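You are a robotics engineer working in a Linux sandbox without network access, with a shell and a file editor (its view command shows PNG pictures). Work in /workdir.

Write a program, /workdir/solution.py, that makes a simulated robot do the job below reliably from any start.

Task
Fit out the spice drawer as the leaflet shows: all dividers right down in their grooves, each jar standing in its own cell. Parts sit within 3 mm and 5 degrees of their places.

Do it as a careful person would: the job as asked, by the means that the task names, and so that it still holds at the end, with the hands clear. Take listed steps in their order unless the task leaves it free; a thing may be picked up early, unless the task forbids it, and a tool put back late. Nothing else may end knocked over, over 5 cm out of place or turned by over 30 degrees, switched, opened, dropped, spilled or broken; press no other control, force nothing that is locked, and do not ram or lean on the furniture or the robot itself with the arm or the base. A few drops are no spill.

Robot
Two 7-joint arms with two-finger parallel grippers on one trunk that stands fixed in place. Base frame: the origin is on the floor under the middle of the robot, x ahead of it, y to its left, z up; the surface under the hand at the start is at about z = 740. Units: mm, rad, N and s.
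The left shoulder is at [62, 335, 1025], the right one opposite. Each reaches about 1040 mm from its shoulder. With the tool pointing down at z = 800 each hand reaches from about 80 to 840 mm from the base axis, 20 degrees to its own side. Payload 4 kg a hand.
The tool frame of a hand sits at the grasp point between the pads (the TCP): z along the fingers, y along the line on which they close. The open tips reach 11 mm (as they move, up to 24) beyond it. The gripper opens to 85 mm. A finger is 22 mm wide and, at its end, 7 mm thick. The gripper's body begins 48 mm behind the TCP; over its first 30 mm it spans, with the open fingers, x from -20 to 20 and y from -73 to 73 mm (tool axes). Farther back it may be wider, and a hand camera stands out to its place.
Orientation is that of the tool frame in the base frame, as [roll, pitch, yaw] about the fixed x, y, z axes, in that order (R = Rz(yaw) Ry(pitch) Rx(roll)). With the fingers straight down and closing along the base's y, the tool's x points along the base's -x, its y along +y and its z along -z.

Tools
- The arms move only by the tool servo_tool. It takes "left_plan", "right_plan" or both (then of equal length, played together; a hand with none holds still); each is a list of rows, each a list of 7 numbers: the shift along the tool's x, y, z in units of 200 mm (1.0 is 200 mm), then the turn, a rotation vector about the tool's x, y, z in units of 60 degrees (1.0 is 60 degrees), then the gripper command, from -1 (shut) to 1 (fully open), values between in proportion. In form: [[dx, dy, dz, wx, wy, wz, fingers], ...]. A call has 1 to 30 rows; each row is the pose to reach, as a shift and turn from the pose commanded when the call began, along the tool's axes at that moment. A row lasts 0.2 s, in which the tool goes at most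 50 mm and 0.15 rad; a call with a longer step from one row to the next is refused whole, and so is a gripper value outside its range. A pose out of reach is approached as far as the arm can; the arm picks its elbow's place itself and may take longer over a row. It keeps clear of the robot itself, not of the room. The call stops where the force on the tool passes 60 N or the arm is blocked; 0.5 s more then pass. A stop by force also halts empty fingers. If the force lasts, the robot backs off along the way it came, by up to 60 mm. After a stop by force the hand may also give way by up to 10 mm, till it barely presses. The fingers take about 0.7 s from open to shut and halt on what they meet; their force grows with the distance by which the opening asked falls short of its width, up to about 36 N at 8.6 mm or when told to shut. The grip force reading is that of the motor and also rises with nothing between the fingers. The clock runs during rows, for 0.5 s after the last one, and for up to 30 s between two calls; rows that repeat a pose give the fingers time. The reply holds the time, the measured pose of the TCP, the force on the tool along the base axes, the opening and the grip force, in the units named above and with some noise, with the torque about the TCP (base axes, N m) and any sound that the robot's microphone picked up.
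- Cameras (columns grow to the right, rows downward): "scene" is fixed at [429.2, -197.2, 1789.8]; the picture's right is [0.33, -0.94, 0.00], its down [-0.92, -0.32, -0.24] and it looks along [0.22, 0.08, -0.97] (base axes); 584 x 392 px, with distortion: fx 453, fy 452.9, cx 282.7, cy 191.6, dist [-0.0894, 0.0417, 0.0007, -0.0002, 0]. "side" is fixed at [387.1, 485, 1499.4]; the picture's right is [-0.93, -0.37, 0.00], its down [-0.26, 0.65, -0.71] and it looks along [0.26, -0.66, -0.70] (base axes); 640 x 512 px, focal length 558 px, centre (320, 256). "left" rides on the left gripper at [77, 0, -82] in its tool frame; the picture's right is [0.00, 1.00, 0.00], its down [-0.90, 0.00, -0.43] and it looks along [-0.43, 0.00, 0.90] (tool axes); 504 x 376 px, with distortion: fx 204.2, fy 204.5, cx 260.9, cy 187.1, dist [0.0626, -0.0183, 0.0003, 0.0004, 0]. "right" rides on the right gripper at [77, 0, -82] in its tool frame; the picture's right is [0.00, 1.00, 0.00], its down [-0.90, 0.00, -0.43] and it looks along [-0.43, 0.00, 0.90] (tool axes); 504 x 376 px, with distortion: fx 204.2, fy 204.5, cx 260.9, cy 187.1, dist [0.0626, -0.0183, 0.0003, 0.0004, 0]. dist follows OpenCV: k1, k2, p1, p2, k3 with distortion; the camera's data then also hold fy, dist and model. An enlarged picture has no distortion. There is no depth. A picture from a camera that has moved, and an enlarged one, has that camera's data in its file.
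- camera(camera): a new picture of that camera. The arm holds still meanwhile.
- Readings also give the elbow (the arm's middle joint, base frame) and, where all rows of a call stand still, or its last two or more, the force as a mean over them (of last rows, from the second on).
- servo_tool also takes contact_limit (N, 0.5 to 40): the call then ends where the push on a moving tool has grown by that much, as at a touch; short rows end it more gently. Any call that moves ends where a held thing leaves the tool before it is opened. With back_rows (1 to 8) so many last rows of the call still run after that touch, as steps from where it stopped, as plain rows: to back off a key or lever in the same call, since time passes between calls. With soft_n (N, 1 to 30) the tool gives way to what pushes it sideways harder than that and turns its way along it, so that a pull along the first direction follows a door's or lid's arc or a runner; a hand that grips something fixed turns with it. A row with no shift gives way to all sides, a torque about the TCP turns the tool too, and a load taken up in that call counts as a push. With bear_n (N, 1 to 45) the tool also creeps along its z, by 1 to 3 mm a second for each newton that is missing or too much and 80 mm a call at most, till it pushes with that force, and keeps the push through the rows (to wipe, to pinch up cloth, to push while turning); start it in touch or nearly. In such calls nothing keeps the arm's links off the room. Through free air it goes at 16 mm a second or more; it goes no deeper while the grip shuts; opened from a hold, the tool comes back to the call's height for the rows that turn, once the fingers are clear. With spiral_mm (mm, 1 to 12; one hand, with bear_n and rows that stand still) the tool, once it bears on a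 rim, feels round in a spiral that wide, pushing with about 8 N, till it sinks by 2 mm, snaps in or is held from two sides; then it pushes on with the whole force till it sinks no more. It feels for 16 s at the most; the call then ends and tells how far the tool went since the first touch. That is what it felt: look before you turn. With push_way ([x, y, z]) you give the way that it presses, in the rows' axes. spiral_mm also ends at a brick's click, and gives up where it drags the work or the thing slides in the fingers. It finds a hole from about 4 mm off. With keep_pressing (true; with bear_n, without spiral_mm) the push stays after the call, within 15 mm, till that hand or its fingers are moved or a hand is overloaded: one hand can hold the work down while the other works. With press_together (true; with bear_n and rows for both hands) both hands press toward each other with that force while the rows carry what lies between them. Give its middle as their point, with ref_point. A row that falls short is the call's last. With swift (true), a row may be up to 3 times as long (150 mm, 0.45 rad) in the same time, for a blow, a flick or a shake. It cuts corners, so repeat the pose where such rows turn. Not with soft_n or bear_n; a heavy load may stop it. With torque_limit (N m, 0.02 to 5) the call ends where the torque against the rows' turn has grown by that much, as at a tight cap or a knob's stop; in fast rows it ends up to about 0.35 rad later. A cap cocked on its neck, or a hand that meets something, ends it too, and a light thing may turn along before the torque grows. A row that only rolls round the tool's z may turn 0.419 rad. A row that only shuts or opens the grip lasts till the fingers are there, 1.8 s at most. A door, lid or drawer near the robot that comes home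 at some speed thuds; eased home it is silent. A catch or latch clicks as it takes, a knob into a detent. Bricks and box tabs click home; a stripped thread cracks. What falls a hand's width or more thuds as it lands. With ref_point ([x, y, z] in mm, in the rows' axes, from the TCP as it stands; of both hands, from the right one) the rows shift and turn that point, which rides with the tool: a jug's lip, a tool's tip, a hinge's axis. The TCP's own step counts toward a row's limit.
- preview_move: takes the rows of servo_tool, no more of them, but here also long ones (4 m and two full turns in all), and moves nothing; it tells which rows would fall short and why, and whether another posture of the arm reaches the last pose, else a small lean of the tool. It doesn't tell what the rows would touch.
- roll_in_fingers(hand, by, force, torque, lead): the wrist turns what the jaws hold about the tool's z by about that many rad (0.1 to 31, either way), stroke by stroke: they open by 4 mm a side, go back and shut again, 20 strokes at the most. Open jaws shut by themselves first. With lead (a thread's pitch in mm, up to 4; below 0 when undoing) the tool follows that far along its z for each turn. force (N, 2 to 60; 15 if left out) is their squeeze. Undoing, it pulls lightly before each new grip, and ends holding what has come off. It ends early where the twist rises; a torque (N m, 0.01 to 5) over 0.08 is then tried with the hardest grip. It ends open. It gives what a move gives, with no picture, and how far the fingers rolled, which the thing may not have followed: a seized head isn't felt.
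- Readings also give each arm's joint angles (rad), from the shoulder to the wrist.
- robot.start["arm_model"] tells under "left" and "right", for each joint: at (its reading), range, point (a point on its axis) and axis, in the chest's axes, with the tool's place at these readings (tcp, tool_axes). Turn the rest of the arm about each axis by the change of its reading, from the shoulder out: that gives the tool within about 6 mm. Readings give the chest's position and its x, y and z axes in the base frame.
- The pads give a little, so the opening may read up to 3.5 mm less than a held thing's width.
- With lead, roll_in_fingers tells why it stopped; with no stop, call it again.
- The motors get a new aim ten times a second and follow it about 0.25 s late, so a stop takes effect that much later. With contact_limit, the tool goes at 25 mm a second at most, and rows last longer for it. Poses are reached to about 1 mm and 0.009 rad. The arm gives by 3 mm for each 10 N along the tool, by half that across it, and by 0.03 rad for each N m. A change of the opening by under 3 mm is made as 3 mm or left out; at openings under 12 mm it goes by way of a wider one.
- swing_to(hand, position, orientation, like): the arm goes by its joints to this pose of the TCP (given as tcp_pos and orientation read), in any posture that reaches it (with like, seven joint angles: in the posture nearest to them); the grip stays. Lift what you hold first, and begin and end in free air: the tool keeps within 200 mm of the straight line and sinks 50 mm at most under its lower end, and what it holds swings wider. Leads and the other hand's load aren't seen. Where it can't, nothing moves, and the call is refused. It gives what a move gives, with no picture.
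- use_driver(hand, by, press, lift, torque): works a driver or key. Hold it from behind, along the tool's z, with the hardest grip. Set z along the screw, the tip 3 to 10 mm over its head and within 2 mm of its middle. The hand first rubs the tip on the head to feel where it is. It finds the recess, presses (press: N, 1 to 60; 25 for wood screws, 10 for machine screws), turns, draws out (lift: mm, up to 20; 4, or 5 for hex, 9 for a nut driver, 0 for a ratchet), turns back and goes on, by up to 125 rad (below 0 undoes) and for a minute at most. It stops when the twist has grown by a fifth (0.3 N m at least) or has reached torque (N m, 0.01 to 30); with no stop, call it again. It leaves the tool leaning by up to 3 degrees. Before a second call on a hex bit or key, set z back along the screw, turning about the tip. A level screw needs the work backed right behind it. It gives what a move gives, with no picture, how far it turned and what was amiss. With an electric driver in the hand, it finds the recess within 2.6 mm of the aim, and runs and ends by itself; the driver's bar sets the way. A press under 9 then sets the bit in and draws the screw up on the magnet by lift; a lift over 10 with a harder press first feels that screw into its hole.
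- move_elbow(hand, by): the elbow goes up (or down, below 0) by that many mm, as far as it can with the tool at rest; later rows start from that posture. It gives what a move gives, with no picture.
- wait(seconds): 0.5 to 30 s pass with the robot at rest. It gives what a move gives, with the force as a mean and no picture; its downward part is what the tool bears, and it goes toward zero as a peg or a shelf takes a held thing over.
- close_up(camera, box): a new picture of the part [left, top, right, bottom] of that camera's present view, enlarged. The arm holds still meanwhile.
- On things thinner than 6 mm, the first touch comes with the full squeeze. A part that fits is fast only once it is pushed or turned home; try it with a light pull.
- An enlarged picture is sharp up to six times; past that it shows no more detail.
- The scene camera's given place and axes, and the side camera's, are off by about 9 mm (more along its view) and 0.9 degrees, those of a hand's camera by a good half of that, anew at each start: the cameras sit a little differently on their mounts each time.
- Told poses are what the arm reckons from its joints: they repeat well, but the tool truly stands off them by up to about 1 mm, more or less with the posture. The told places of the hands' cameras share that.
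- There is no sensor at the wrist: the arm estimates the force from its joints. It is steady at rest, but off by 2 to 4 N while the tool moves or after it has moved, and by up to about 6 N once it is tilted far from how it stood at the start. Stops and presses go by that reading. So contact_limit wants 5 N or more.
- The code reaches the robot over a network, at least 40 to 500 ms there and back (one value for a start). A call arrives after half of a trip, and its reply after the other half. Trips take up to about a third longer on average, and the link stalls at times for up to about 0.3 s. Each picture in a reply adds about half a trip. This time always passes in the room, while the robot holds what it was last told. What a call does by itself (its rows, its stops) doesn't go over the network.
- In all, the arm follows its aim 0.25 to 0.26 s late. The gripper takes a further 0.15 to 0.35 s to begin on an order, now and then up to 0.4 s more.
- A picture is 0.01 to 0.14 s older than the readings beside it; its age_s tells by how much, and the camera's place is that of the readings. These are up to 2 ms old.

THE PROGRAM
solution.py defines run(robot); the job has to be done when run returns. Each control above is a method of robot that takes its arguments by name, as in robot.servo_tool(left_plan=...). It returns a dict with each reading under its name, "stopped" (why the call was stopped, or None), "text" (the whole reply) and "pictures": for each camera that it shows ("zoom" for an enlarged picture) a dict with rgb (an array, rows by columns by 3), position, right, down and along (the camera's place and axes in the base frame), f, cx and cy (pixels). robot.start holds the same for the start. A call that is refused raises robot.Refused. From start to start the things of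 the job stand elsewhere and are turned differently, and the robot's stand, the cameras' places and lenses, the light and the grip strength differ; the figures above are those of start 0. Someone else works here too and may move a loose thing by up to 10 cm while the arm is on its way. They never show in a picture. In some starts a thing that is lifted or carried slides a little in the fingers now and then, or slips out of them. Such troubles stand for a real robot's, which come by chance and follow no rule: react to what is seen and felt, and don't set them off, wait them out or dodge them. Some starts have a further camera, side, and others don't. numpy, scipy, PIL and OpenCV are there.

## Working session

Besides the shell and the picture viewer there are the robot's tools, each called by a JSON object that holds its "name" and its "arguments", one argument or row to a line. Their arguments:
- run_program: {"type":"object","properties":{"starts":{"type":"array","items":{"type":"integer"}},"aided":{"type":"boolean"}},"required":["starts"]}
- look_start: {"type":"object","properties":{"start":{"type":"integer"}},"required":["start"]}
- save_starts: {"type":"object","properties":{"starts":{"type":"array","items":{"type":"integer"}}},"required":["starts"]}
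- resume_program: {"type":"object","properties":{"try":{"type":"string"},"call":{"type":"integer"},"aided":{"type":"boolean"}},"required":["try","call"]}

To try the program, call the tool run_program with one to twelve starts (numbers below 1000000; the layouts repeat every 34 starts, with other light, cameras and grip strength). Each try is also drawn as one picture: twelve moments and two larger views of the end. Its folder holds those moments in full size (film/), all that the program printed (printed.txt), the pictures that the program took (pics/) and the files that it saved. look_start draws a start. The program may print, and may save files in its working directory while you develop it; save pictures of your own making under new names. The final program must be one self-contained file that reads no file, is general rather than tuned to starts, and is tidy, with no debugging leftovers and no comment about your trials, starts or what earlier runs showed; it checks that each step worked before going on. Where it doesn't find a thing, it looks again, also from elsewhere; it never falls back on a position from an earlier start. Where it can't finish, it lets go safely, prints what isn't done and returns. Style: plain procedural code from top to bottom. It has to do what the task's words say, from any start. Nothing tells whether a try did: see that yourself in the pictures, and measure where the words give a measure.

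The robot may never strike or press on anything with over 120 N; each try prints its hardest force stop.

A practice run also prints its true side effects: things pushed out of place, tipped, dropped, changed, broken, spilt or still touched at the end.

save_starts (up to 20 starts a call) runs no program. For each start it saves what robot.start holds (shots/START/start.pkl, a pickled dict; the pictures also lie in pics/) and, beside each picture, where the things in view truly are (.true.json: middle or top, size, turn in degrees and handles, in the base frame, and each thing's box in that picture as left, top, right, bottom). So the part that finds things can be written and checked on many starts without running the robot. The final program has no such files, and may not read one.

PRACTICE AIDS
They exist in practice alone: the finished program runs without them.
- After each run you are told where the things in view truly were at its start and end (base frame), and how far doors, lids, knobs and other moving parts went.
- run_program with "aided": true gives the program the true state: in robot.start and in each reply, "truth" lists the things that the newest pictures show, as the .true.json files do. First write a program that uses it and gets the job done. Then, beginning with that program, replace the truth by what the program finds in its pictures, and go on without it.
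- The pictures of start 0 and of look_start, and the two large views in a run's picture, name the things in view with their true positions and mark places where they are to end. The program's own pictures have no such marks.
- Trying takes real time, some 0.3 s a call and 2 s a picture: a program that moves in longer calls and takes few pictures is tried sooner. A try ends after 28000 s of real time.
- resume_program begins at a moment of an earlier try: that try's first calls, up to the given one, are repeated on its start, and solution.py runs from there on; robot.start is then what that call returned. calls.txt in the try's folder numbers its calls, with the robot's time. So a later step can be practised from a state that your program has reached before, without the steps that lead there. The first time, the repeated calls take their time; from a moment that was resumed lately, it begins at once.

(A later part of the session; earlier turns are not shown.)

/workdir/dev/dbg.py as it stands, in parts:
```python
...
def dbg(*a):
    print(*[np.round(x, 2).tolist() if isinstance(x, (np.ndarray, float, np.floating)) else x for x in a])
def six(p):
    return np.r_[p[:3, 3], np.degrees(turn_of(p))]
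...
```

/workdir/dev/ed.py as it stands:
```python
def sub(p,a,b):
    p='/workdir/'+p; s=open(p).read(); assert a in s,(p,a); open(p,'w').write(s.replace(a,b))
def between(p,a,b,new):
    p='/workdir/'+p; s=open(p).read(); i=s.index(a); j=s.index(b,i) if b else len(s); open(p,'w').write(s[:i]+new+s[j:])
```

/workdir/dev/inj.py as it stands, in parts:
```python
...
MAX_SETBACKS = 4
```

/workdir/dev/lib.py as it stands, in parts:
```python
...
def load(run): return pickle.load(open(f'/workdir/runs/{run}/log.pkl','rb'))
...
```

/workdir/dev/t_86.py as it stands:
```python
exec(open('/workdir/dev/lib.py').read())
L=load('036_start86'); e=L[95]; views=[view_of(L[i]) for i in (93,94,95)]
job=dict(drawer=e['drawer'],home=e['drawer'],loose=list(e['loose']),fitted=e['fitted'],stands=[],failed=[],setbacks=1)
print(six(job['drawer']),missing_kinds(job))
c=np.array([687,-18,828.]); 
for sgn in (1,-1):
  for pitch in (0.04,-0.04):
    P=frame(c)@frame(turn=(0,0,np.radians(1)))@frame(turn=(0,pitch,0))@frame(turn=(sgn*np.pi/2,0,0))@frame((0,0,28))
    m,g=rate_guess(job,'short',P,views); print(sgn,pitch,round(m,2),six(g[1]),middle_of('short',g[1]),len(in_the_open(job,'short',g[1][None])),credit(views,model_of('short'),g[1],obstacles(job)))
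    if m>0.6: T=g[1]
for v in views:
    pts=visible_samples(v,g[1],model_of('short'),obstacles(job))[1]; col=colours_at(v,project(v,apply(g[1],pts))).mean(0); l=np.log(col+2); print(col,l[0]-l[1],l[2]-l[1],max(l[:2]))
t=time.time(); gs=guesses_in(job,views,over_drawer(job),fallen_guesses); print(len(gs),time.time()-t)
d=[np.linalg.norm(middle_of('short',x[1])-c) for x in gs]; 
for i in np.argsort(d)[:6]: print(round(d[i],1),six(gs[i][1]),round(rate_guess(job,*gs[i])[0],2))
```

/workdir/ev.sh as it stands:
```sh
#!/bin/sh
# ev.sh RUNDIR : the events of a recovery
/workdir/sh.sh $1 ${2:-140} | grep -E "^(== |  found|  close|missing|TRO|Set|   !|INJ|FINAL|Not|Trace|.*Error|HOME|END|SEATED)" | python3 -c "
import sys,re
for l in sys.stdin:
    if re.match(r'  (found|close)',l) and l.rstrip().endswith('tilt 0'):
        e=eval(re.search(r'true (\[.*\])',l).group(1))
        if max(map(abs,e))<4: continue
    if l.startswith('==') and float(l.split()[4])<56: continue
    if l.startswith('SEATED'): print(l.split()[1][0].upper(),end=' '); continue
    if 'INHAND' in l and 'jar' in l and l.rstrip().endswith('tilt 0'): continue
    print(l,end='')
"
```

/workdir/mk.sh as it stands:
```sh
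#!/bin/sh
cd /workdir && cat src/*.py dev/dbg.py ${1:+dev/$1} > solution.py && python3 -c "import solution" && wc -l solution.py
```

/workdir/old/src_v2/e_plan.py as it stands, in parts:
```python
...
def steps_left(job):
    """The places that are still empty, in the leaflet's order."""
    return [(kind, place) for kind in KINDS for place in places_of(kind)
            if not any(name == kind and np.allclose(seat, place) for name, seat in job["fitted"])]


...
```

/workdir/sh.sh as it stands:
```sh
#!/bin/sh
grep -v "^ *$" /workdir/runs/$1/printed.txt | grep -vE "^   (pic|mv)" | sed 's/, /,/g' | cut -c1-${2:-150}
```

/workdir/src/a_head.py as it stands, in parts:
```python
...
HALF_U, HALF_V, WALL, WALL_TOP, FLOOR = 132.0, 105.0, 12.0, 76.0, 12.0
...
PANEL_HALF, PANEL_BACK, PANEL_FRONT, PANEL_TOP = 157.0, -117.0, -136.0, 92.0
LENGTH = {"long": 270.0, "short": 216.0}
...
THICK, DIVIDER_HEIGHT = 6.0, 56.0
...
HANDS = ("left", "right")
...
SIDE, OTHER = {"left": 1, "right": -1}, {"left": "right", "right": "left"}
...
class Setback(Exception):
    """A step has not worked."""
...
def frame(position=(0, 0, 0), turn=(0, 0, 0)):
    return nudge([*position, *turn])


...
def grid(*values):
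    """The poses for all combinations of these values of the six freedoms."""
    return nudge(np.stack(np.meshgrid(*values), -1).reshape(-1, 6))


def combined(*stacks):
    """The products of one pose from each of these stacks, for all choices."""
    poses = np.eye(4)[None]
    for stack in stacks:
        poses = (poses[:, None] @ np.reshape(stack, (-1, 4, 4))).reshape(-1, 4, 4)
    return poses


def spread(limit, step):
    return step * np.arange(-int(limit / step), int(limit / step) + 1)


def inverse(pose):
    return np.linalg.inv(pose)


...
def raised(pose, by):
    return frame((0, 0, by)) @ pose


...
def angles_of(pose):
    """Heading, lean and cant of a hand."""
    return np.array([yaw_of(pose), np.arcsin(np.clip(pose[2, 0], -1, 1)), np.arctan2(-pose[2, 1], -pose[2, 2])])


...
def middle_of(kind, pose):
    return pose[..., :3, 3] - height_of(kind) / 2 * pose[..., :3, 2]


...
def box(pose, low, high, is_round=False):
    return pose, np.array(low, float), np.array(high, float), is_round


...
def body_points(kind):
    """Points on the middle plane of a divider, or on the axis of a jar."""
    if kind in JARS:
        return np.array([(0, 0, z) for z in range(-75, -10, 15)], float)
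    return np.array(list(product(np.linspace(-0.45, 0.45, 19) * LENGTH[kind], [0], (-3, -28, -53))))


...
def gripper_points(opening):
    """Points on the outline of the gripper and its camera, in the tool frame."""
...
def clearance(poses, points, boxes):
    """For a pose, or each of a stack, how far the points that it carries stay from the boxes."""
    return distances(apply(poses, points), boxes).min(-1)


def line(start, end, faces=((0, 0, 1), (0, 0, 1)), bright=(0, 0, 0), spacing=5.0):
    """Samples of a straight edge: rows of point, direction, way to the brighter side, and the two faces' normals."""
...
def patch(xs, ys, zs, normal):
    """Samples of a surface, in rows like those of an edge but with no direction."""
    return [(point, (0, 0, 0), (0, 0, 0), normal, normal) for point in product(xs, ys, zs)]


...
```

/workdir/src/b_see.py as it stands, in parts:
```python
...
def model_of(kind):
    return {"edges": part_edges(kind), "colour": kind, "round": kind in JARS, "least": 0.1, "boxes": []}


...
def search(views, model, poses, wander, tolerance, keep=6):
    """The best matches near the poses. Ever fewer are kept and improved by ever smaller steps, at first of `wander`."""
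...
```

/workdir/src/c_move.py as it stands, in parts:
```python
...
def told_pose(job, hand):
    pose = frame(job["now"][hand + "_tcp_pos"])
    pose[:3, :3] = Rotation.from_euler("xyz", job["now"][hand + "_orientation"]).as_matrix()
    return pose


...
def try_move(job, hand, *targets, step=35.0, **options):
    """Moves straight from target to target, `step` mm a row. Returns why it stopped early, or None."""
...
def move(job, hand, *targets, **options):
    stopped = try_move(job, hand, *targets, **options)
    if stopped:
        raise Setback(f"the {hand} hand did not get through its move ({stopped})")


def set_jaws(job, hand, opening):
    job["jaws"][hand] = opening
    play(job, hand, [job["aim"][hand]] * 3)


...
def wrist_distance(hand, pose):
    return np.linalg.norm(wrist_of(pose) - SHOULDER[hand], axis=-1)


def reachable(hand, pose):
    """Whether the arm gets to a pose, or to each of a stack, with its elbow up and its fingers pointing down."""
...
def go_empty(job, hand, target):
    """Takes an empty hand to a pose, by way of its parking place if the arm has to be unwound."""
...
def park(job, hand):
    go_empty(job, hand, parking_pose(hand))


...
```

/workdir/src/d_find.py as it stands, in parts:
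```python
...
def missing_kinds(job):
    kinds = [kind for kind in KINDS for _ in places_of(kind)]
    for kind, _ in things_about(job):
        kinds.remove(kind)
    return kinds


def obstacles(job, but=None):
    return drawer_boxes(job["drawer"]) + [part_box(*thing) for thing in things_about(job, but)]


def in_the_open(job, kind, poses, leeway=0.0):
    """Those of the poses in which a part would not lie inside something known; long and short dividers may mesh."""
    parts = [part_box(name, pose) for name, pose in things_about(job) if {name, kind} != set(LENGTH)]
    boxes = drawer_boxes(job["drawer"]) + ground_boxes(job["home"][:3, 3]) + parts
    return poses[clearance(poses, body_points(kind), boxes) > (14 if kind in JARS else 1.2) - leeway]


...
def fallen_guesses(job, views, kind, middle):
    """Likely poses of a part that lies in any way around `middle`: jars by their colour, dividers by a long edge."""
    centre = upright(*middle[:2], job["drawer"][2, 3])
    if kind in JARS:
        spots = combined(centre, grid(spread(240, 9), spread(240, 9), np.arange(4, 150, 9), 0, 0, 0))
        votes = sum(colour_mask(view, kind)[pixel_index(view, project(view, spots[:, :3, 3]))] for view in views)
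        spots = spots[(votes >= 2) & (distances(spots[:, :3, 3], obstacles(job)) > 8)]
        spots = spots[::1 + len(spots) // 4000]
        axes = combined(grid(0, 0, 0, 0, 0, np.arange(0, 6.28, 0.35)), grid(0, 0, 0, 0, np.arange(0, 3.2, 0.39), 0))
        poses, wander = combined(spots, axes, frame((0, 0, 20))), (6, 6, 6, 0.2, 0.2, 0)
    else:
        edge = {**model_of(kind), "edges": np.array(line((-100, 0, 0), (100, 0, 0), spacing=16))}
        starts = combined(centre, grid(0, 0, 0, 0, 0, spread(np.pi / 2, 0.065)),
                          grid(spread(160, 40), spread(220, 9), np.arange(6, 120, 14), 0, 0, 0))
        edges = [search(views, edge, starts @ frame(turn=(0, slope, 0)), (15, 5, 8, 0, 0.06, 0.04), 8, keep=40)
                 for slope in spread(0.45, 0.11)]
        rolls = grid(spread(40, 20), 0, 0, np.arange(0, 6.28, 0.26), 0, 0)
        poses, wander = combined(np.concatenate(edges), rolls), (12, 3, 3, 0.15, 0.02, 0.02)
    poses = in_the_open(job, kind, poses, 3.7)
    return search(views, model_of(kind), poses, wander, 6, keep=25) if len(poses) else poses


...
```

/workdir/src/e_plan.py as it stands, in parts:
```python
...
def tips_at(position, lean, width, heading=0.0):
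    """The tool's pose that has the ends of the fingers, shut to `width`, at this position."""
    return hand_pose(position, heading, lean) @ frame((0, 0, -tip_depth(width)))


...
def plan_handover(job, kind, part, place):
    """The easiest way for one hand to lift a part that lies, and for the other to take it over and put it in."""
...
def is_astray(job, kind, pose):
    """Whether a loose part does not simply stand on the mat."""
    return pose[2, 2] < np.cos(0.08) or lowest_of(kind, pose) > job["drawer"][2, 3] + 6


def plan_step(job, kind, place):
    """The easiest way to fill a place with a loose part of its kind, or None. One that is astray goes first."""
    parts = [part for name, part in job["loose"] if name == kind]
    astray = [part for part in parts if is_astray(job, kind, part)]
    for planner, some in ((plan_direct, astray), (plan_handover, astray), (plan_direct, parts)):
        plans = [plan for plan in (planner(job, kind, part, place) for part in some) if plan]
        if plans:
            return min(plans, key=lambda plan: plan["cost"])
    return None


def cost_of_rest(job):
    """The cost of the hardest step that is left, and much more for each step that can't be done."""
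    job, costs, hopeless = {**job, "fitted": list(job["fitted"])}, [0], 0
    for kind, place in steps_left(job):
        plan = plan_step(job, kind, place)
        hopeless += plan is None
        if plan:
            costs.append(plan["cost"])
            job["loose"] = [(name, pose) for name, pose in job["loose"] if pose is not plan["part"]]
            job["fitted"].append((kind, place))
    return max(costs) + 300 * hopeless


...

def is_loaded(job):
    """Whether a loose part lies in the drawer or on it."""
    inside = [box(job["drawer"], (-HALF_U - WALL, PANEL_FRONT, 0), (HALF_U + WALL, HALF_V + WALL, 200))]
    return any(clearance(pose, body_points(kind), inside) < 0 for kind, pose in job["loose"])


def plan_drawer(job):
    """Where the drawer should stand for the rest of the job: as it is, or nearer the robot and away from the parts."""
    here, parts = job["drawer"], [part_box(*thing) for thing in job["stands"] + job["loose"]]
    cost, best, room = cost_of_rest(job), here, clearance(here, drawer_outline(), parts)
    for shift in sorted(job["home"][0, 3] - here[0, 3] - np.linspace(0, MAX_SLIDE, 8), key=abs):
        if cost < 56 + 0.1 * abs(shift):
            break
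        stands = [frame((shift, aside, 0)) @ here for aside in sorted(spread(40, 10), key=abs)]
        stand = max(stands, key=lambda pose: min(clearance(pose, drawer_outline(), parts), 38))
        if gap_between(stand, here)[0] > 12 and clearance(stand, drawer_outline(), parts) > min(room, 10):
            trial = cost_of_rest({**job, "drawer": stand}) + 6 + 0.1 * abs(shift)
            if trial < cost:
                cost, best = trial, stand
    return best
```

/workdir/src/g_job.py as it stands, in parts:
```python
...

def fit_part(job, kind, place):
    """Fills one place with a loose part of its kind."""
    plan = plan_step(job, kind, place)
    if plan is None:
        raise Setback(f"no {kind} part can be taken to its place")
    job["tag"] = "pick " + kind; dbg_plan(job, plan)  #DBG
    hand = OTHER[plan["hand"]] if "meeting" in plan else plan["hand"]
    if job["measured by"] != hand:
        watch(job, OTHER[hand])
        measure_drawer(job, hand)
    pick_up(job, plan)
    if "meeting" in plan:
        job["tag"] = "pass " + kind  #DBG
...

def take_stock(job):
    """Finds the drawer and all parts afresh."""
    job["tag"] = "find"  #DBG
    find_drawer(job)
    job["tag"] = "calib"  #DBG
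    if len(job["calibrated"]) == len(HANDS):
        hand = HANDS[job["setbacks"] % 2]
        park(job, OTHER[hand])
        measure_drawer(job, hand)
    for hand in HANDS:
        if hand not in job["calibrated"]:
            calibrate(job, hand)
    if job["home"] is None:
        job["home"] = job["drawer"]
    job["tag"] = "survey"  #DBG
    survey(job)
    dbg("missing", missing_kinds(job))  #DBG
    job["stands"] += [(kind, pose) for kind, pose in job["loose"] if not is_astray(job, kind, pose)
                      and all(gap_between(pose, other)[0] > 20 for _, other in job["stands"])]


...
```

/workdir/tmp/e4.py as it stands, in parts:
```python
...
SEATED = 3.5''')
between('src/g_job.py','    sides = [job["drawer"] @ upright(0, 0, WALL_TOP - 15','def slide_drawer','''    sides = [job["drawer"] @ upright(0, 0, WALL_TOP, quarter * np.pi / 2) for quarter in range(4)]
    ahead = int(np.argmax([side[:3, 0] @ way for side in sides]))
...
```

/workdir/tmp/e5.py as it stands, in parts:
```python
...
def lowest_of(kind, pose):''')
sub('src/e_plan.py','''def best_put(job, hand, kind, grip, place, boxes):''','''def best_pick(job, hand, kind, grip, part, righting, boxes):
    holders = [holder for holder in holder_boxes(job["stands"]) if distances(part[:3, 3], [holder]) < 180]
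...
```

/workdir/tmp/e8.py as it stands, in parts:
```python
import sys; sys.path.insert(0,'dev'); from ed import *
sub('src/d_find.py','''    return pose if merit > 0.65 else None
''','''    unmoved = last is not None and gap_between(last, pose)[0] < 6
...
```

```bash
cd /workdir && python3 - <<'EOF'
import sys; sys.path.insert(0,'dev')
from ed import *
between('src/e_plan.py','def plan_step(job, kind, place):','def cost_of_rest(job):','''def is_loaded(job):
    """Whether a loose part lies in the drawer or on it."""
    inside = [box(job["drawer"], (-HALF_U - WALL, -HALF_V - WALL, 20), (HALF_U + WALL, HALF_V + WALL, 200))]
    return any(clearance(pose, body_points(kind), inside) < 0 for kind, pose in job["loose"])


def plan_step(job, kind, place):
    """The easiest way to fill a place with a loose part of its kind, or None. One that is astray goes first."""
    parts = [part for name, part in job["loose"] if name == kind]
    astray = [part for part in parts if is_astray(job, kind, part)]
    others = [] if astray and is_loaded(job) else parts
    for planner, some in ((plan_direct, astray), (plan_handover, astray), (plan_direct, others)):
        plans = [plan for plan in (planner(job, kind, part, place) for part in some) if plan]
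        if plans:
            return min(plans, key=lambda plan: plan["cost"])
    return None


def plan_drag(job, kind, part, place):
    """The hand, and its poses, with which shut fingers draw a divider sideways to where it can be taken; or None."""
    job, options = {**job, "loose": [thing for thing in job["loose"] if thing[1] is not part]}, []
    for by in (-45, -25, 25, 45):
        shifts = np.array([frame(share * by * np.cross(part[:3, 0], (0, 0, 1))) for share in np.linspace(0, 1, 6)])
        is_free = len(in_the_open(job, kind, shifts @ part, 2)) == len(shifts)
        plan = is_free and plan_handover(job, kind, shifts[-1] @ part, place)
        for hand, heading, lean in product(HANDS, spread(1.6, 0.4), (0, 0.2, 0.4)) if plan else ():
            poses = shifts @ tips_at(middle_of(kind, part) + (0, 0, 5), lean, 0, heading)
            if (reachable(hand, np.r_[poses, raised(poses, 110)]).all()
                    and clearance(poses, gripper_points(0), obstacles(job)).min() > 3):
                options.append((plan["cost"] + 0.05 * wrist_distance(hand, poses[0]) + 30 * lean, hand, poses))
    return min(options, key=lambda option: option[0])[1:] if options else None


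''')
s=open('/workdir/src/e_plan.py').read()
i=s.rindex('def is_loaded(job):'); j=s.index('def plan_drawer(job):'); print(s[i:j]); open('/workdir/src/e_plan.py','w').write(s[:i]+s[j:])
sub('src/e_plan.py','inside = [box(job["drawer"], (-HALF_U - WALL, -HALF_V - WALL, 20), (HALF_U + WALL, HALF_V + WALL, 200))]','inside = [box(job["drawer"], (-HALF_U - WALL, PANEL_FRONT, 0), (HALF_U + WALL, HALF_V + WALL, 200))]')
sub('src/g_job.py','''def fit_part(job, kind, place):
    """Fills one place with a loose part of its kind."""
    plan = plan_step(job, kind, place)
    if plan is None:
        raise''','''def free_divider(job, kind, place):
    """Draws a divider that lies where the jaws can't get round it into the open, with the fingertips on its face."""
    lying = [part for name, part in job["loose"] if name == kind and abs(part[2, 1]) > 0.5]
    for hand, poses in filter(None, (plan_drag(job, kind, part, place) for part in lying)):
        dbg("DRAG", hand, six(poses[0]), (poses[-1] - poses[0])[:3, 3])  #DBG
        park(job, OTHER[hand])
        go_empty(job, hand, raised(poses[0], 110))
        set_jaws(job, hand, 0)
        if try_move(job, hand, raised(poses[0], -15), step=5, contact_limit=6):
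            try_move(job, hand, frame((poses[-1] - poses[0])[:3, 3]) @ job["aim"][hand], step=3, bear_n=10)
        job["aim"][hand] = told_pose(job, hand)
        move(job, hand, raised(job["aim"][hand], 60), step=15)
        return


def fit_part(job, kind, place):
    """Fills one place with a loose part of its kind."""
    plan = plan_step(job, kind, place)
    if plan is None:
        if kind in LENGTH:
            free_divider(job, kind, place)
        raise''')
sub('src/g_job.py','''    take_stock(job)
    job["tag"] = "slide"  #DBG
''','''    take_stock(job)
    if missing_kinds(job) and job["setbacks"] < MAX_SETBACKS / 2:
        raise Setback(f"a {missing_kinds(job)[0]} part is not to be seen")
    job["tag"] = "slide"  #DBG
''')
EOF
cat > dev/t_drag.py <<'EOF'
exec(open('/workdir/dev/lib.py').read())
for run,t0 in (('031_start75',720),('036_start91',300)):
    L=load(run); e=[x for x in L if x['time']>t0 and any(is_astray(x,k,p) for k,p in x['loose'])][0]
    job=dict(drawer=e['drawer'],home=e['drawer'],loose=e['loose'],fitted=e['fitted'],stands=[],failed=[])
    kind,part=[(k,p) for k,p in e['loose'] if is_astray(job,k,p)][0]; place=steps_left(job)[0][1]
    t=time.time(); print(run,e['time'],kind,(inverse(job['drawer'])@part)[:3].round(2).tolist(),plan_step(job,kind,place) is None,time.time()-t)
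    r=plan_drag(job,kind,part,place); print(r and (r[0],np.degrees(angles_of(r[1][0])),(r[1][-1]-r[1][0])[:3,3]),time.time()-t)
EOF
OMP_NUM_THREADS=1 python3 dev/t_drag.py; cat tmp/d0.txt tmp/d1.txt | wc -l
```

```text
def is_loaded(job):
    """Whether a loose part lies in the drawer or on it."""
    inside = [box(job["drawer"], (-HALF_U - WALL, PANEL_FRONT, 0), (HALF_U + WALL, HALF_V + WALL, 200))]
    return any(clearance(pose, body_points(kind), inside) < 0 for kind, pose in job["loose"])



031_start75 739.4 short [[-0.01, -0.02, -1.0, 74.43], [1.0, 0.03, -0.01, 2.59], [0.03, -1.0, 0.02, 75.78]] True 2.7769176959991455
('right', array([-91.67,   0.  ,  -0.  ]), array([ 0.09, 24.99,  0.  ])) 49.89958333969116
036_start91 332.7 long [[-0.97, 0.24, 0.04, -4.14], [0.04, -0.01, 1.0, 98.2], [0.24, 0.97, 0.0, 47.79]] True 4.20523476600647
('right', array([-91.67,   0.  ,  -0.  ]), array([-7.97, 42.97,  0.  ])) 53.75895166397095
14
```

```bash
cd /workdir && while pgrep -f t_det.py >/dev/null; do sleep 20; done; cat tmp/d0.txt tmp/d1.txt | awk 'NF>3 && ($(NF-2)<0.8 || $(NF-1)<0.8 || $NF<0.8)'; cat tmp/d0.txt tmp/d1.txt | wc -l
```

```text
Still running in the background as job /tmp/bash_jobs.1000/547b185736fe (pid 13367).
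```

```bash
cd /workdir; cat tmp/d0.txt tmp/d1.txt | wc -l; pgrep -af "python3 dev/t_det"; kill -- -$(cat /tmp/bash_jobs.1000/547b185736fe/pid) 2>/dev/null; for i in $(seq 28); do pgrep -f "^python3 dev/t_det" >/dev/null || break; sleep 20; done; cat tmp/d0.txt tmp/d1.txt | wc -l
```

```text
42
42
```

```bash
cd /workdir && ps aux | grep t_det | head -3; tail -n 4 tmp/d0.txt tmp/d1.txt | cut -c1-200; cat tmp/d0.txt tmp/d1.txt | awk 'NF>3 && ($(NF-2)<0.8 || $(NF-1)<0.8 || $NF<0.8)'
```

```text
agent    13861  0.0  0.0   4320  2672 ?        S    21:08   0:00 grep t_det
==> tmp/d0.txt <==
030_start70_30 long [(97, 806.0)] 0.97 0.97 0.97
030_start70_81 long [(39, 787.0)] 0.94 0.94 0.94
030_start72_59 long [(66, 827.0)] 0.75 0.75 0.00
030_start73_30 long [(15, 827.0)] 0.95 0.95 0.95

==> tmp/d1.txt <==
030_start70_60 long [(15, 826.0)] 0.84 0.84 0.84
030_start72_34 long [(101, 812.0)] 0.95 0.95 0.95
030_start73_195 short [(90, 828.0)] 0.94 0.95 0.95
030_start73_48 long [(90, 771.0)] 0.98 0.98 0.97
025_start64_85 short [(37, 778.0)] 0.00 0.00 0.00
029_start59_170 long [(92, 806.0), (91, 804.0), (92, 806.0), (91, 804.0)] 0.00 0.00 0.53
030_start72_59 long [(66, 827.0)] 0.75 0.75 0.00
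025_start58_38 long [(90, 832.0)] 0.48 0.48 0.48
029_start59_170 short [(20, 845.0), (12, 834.0), (19, 845.0), (12, 834.0)] 0.00 0.00 0.00
030_start67_191 short [(12, 835.0)] 0.55 0.55 0.75
```

```bash
cd /workdir && while kill -0 13325 2>/dev/null || kill -0 13327 2>/dev/null; do sleep 10; done; cat tmp/d0.txt tmp/d1.txt | awk 'NF>3 && ($(NF-2)<0.8 || $(NF-1)<0.8 || $NF<0.8)'; cat tmp/d0.txt tmp/d1.txt | wc -l
```

```text
Still running in the background as job /tmp/bash_jobs.1000/c120028d0271 (pid 13879).
```

```bash
cat /tmp/bash_jobs.1000/c120028d0271/stdout
```

```text
025_start64_85 short [(37, 778.0)] 0.00 0.00 0.00
029_start59_170 long [(92, 806.0), (91, 804.0), (92, 806.0), (91, 804.0)] 0.00 0.00 0.53
030_start72_59 long [(66, 827.0)] 0.75 0.75 0.00
031_start75_108 short [(90, 828.0)] 0.78 0.79 0.80
025_start58_38 long [(90, 832.0)] 0.48 0.48 0.48
029_start59_170 short [(20, 845.0), (12, 834.0), (19, 845.0), (12, 834.0)] 0.00 0.00 0.00
030_start67_191 short [(12, 835.0)] 0.55 0.55 0.75
031_start74_202 short [(90, 828.0)] 0.00 0.94 0.94
031_start77_95 short [(90, 828.0)] 0.72 0.85 0.86
031_start79_120 short [(89, 828.0)] 0.00 0.89 0.92
036_start86_102 short [(90, 828.0)] 0.00 0.00 0.00
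67
```

```bash
cd /workdir && python3 - <<'EOF'
import sys; sys.path.insert(0,'dev')
from ed import *
between('src/d_find.py','        edge = {**model_of(kind), "edges"','        rolls = grid(','''        edge, far_edge = (line((-100, y, 0), (100, y, 0), spacing=16) for y in (0, DIVIDER_HEIGHT))
        face = edge + far_edge + patch(spread(90, 45), (14, 42), [0], (0, 0, 1))
        starts = combined(centre, grid(0, 0, 0, 0, 0, spread(np.pi / 2, 0.065)),
                          grid(spread(160, 40), spread(220, 9), np.arange(6, 120, 14), 0, 0, 0))
        edges = [search(views, {**model_of(kind), "edges": np.array(rows, float)}, starts @ frame(turn=(0, slope, 0)),
                        (15, 5, 8, 0, 0.06, 0.04), 8, keep=40)
                 for rows, slope in [(face, 0), *product([edge], spread(0.45, 0.11))]]
''')
sub('src/d_find.py','jars by their colour, dividers by a long edge."""','jars by colour, dividers by an edge or face."""')
EOF
OMP_NUM_THREADS=1 python3 dev/t_86.py | tail -7; ./mk.sh plain.py; grep -n "" runs/036_start91/calls.txt | awk -F'[: ]' '$3>155 && $3<185' | tr '\n' ';'
```

```text
150 34.426440715789795
1.1 [687.82 -46.95 827.16  91.66  -1.45   2.11] 0.71
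1.1 [687.38   9.02 828.79 -88.31  -2.09  -1.43] 0.91
1.3 [686.99   8.84 828.11 -90.85  -2.49  -1.77] 0.91
1.3 [687.41 -47.15 828.97  89.11  -1.76   2.48] 0.71
5.0 [686.85   8.58 835.63 -84.31  -0.22   0.68] 0.92
5.0 [687.4  -47.15 830.07  95.69   0.7    0.22] 0.71
1925 solution.py
53:53 157.8 s servo_tool;54:54 159.3 s servo_tool;55:55 160.5 s servo_tool;56:56 164.2 s servo_tool;57:57 166.2 s servo_tool;58:58 166.9 s servo_tool;59:59 168.5 s servo_tool;60:60 169.9 s servo_tool;61:61 175.9 s servo_tool;62:62 180.5 s servo_tool;63:63 180.6 s camera;64:64 184.9 s servo_tool;
```

{"name": "resume_program", "arguments": {
  "try": "036_start91",
  "call": 61,
  "aided": true
}}

```text
start 91: the program ran to its end; ended at 1133 s after 455 calls; force stops 0; side effects: none; picture: runs/037_start91/film.png
truly, at the start (base frame, mm): spice drawer middle [620.0, -104.0, 800.0], turned -167.0 degrees; long divider middle [635.0, 107.0, 782.0], turned 3.0 degrees; long divider middle [634.0, 150.0, 782.0], turned 3.0 degrees; long divider middle [632.0, 193.0, 782.0], turned 3.0 degrees; short divider middle [653.0, -292.0, 782.0], turned 3.0 degrees; short divider middle [655.0, -335.0, 782.0], turned 3.0 degrees; short divider middle [657.0, -378.0, 782.0], turned 3.0 degrees; short divider middle [659.0, -421.0, 782.0], turned 3.0 degrees; chili jar middle [743.0, 264.0, 799.0], turned -107.0 degrees; mustard jar middle [667.0, 261.0, 799.0], turned -95.0 degrees; parsley jar middle [591.0, 257.0, 799.0], turned -83.0 degrees; pepper jar middle [515.0, 254.0, 799.0], turned -71.0 degrees; spice drawer kit board middle [644.0, -93.0, 754.0], turned -87.0 degrees
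truly, at the end (base frame, mm): spice drawer middle [621.0, -104.0, 800.0], turned -167.0 degrees; long divider middle [637.0, -176.0, 794.0], turned 13.0 degrees; long divider middle [625.0, -123.0, 794.0], turned 13.0 degrees; long divider middle [613.0, -71.0, 794.0], turned 13.0 degrees; short divider middle [652.0, -118.0, 794.0], turned -77.0 degrees; short divider middle [704.0, -106.0, 794.0], turned 103.0 degrees; short divider middle [599.0, -130.0, 794.0], turned -77.0 degrees; short divider middle [546.0, -141.0, 794.0], turned -77.0 degrees; chili jar middle [748.0, -179.0, 811.0], turned -117.0 degrees; mustard jar middle [694.0, -192.0, 811.0], turned -111.0 degrees; parsley jar middle [643.0, -202.0, 811.0], turned -96.0 degrees; pepper jar middle [589.0, -216.0, 811.0], turned -98.0 degrees
```

```bash
cd /workdir; ./ev.sh 037_start91 150 | head -40; grep -A9 "^DRAG" runs/037_start91/printed.txt | sed 's/, /,/g; s/ q \[[^]]*\]//' | cut -c1-190
```

```text
  found long [651.0,-218.4,801.1,90.8,-2.7,19.3] 0.86 true [-0.9,-0.0,-0.1] tilt 91
missing []
   !CHANGED long divider [636.0,-149.0,801.0] yaw -3.0 tilt 91 [766.0,837.0] from [645.0,-191.0,801.0]
Setback: no long part can be taken to its place.
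TROUBLE 391.9 slide
  found long [635.4,-177.1,800.0,93.0,-12.8,8.3] 0.89 true [-0.8,-0.7,-0.1] tilt 94
missing []
== long left cost 129.17 tips [27.0,-17.0,-28.0] hlc [-4.0,26.0,4.0] MEET [646.0,-117.0,963.0,24.0,-13.0,-40.0] [582.0,-146.0,1002.0,-0.0,-9.0,43.0]
  close long [634.9,-176.4,800.2,93.1,-13.0,8.3] 0.98 true [-0.4,-1.0,0.6] tilt 94
  close long [635.0,-176.1,800.2,93.1,-13.0,8.3] 0.95 true [-0.4,-0.9,0.9] tilt 94
L L L S    !INHAND short divider [1.7,-0.6,-2.1] tilt 3
   !INHAND short divider [1.7,-0.6,-2.1] tilt 3
   !INHAND short divider [1.7,-0.6,-2.1] tilt 3
   !INHAND short divider [1.0,-0.5,-4.3] tilt 8
   !INHAND short divider [0.8,-0.7,-4.0] tilt 9
   !INHAND short divider [0.6,-0.6,-4.7] tilt 9
   !INHAND short divider [0.4,-0.7,-4.1] tilt 9
   !INHAND short divider [1.4,-0.1,-4.3] tilt 9
   !INHAND short divider [1.2,-1.0,-4.3] tilt 9
   !INHAND short divider [0.2,-0.8,-4.2] tilt 9
S S    !INHAND short divider [1.4,-1.2,-3.2] tilt 1
S M P C P FINAL OK 11 l0.4 l0.4 l0.3 s0.9 s0.9 s0.6 s0.6 c1.2(0.9,0.8) m2.8(2.4,1.4) p0.5(0.4,-0.4) p2.4(2.1,1.1)
END 1132.6
DRAG right [645.82,-190.93,830.31,125.41,-129.12,-0.0] [-8.0,42.92,0.0]
   mv l 373.6 [399.3,619.3,1050.4] hlc [17,6,0] err [-0.7,-0.7,0.4] [-4,-2,5] F [-0.1,-0.8,0.1] w 85.2   
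   mv r 378.8 [645.9,-190.7,941.4] hlc [-92,0,0] err [0.1,0.2,1.1] [0,-5,2] F [-2.4,-0.7,0.9] w 85.2   
   mv r 381.0 [646.0,-190.3,941.9] hlc [-92,0,0] err [0.2,0.6,1.6] [0,-5,0] F [-2.3,-0.7,0.9] w 0.0   
   mv r 386.7 [646.4,-189.9,829.9] hlc [-92,0,0] err [0.6,1.0,14.6] [0,-7,0] F [-2.2,0.6,2.3] w 0.0 6 stopped in row 26 (right hand): the force on the tool changed by as mu 
   mv r 390.4 [639.8,-148.1,830.0] hlc [-92,0,0] err [1.4,-1.1,0.1] [7,2,2] F [-0.3,-3.5,9.8] w 0.0   
   !CHANGED long divider [636.0,-149.0,801.0] yaw -3.0 tilt 91 [766.0,837.0] from [645.0,-191.0,801.0]
   mv r 391.9 [639.0,-147.1,885.2] hlc [-92,0,0] err [-0.8,1.0,-4.8] [-5,0,0] F [-0.7,-1.6,-0.6] w 0.0   
Setback: no long part can be taken to its place.
TROUBLE 391.9 slide
```

```bash
cd /workdir && cat final.sh mk.sh && ./final.sh && wc -l solution.py && grep -n "dbg\|tag\|truth" solution.py
```

```text
#!/bin/sh
cd /workdir && cat src/*.py | grep -v '#DBG' > solution.py && python3 -c "import solution" && wc -l solution.py && awk 'length>120{print FILENAME": "FNR": "length}' solution.py
#!/bin/sh
cd /workdir && cat src/*.py dev/dbg.py ${1:+dev/$1} > solution.py && python3 -c "import solution" && wc -l solution.py
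1787 solution.py
1787 solution.py
```

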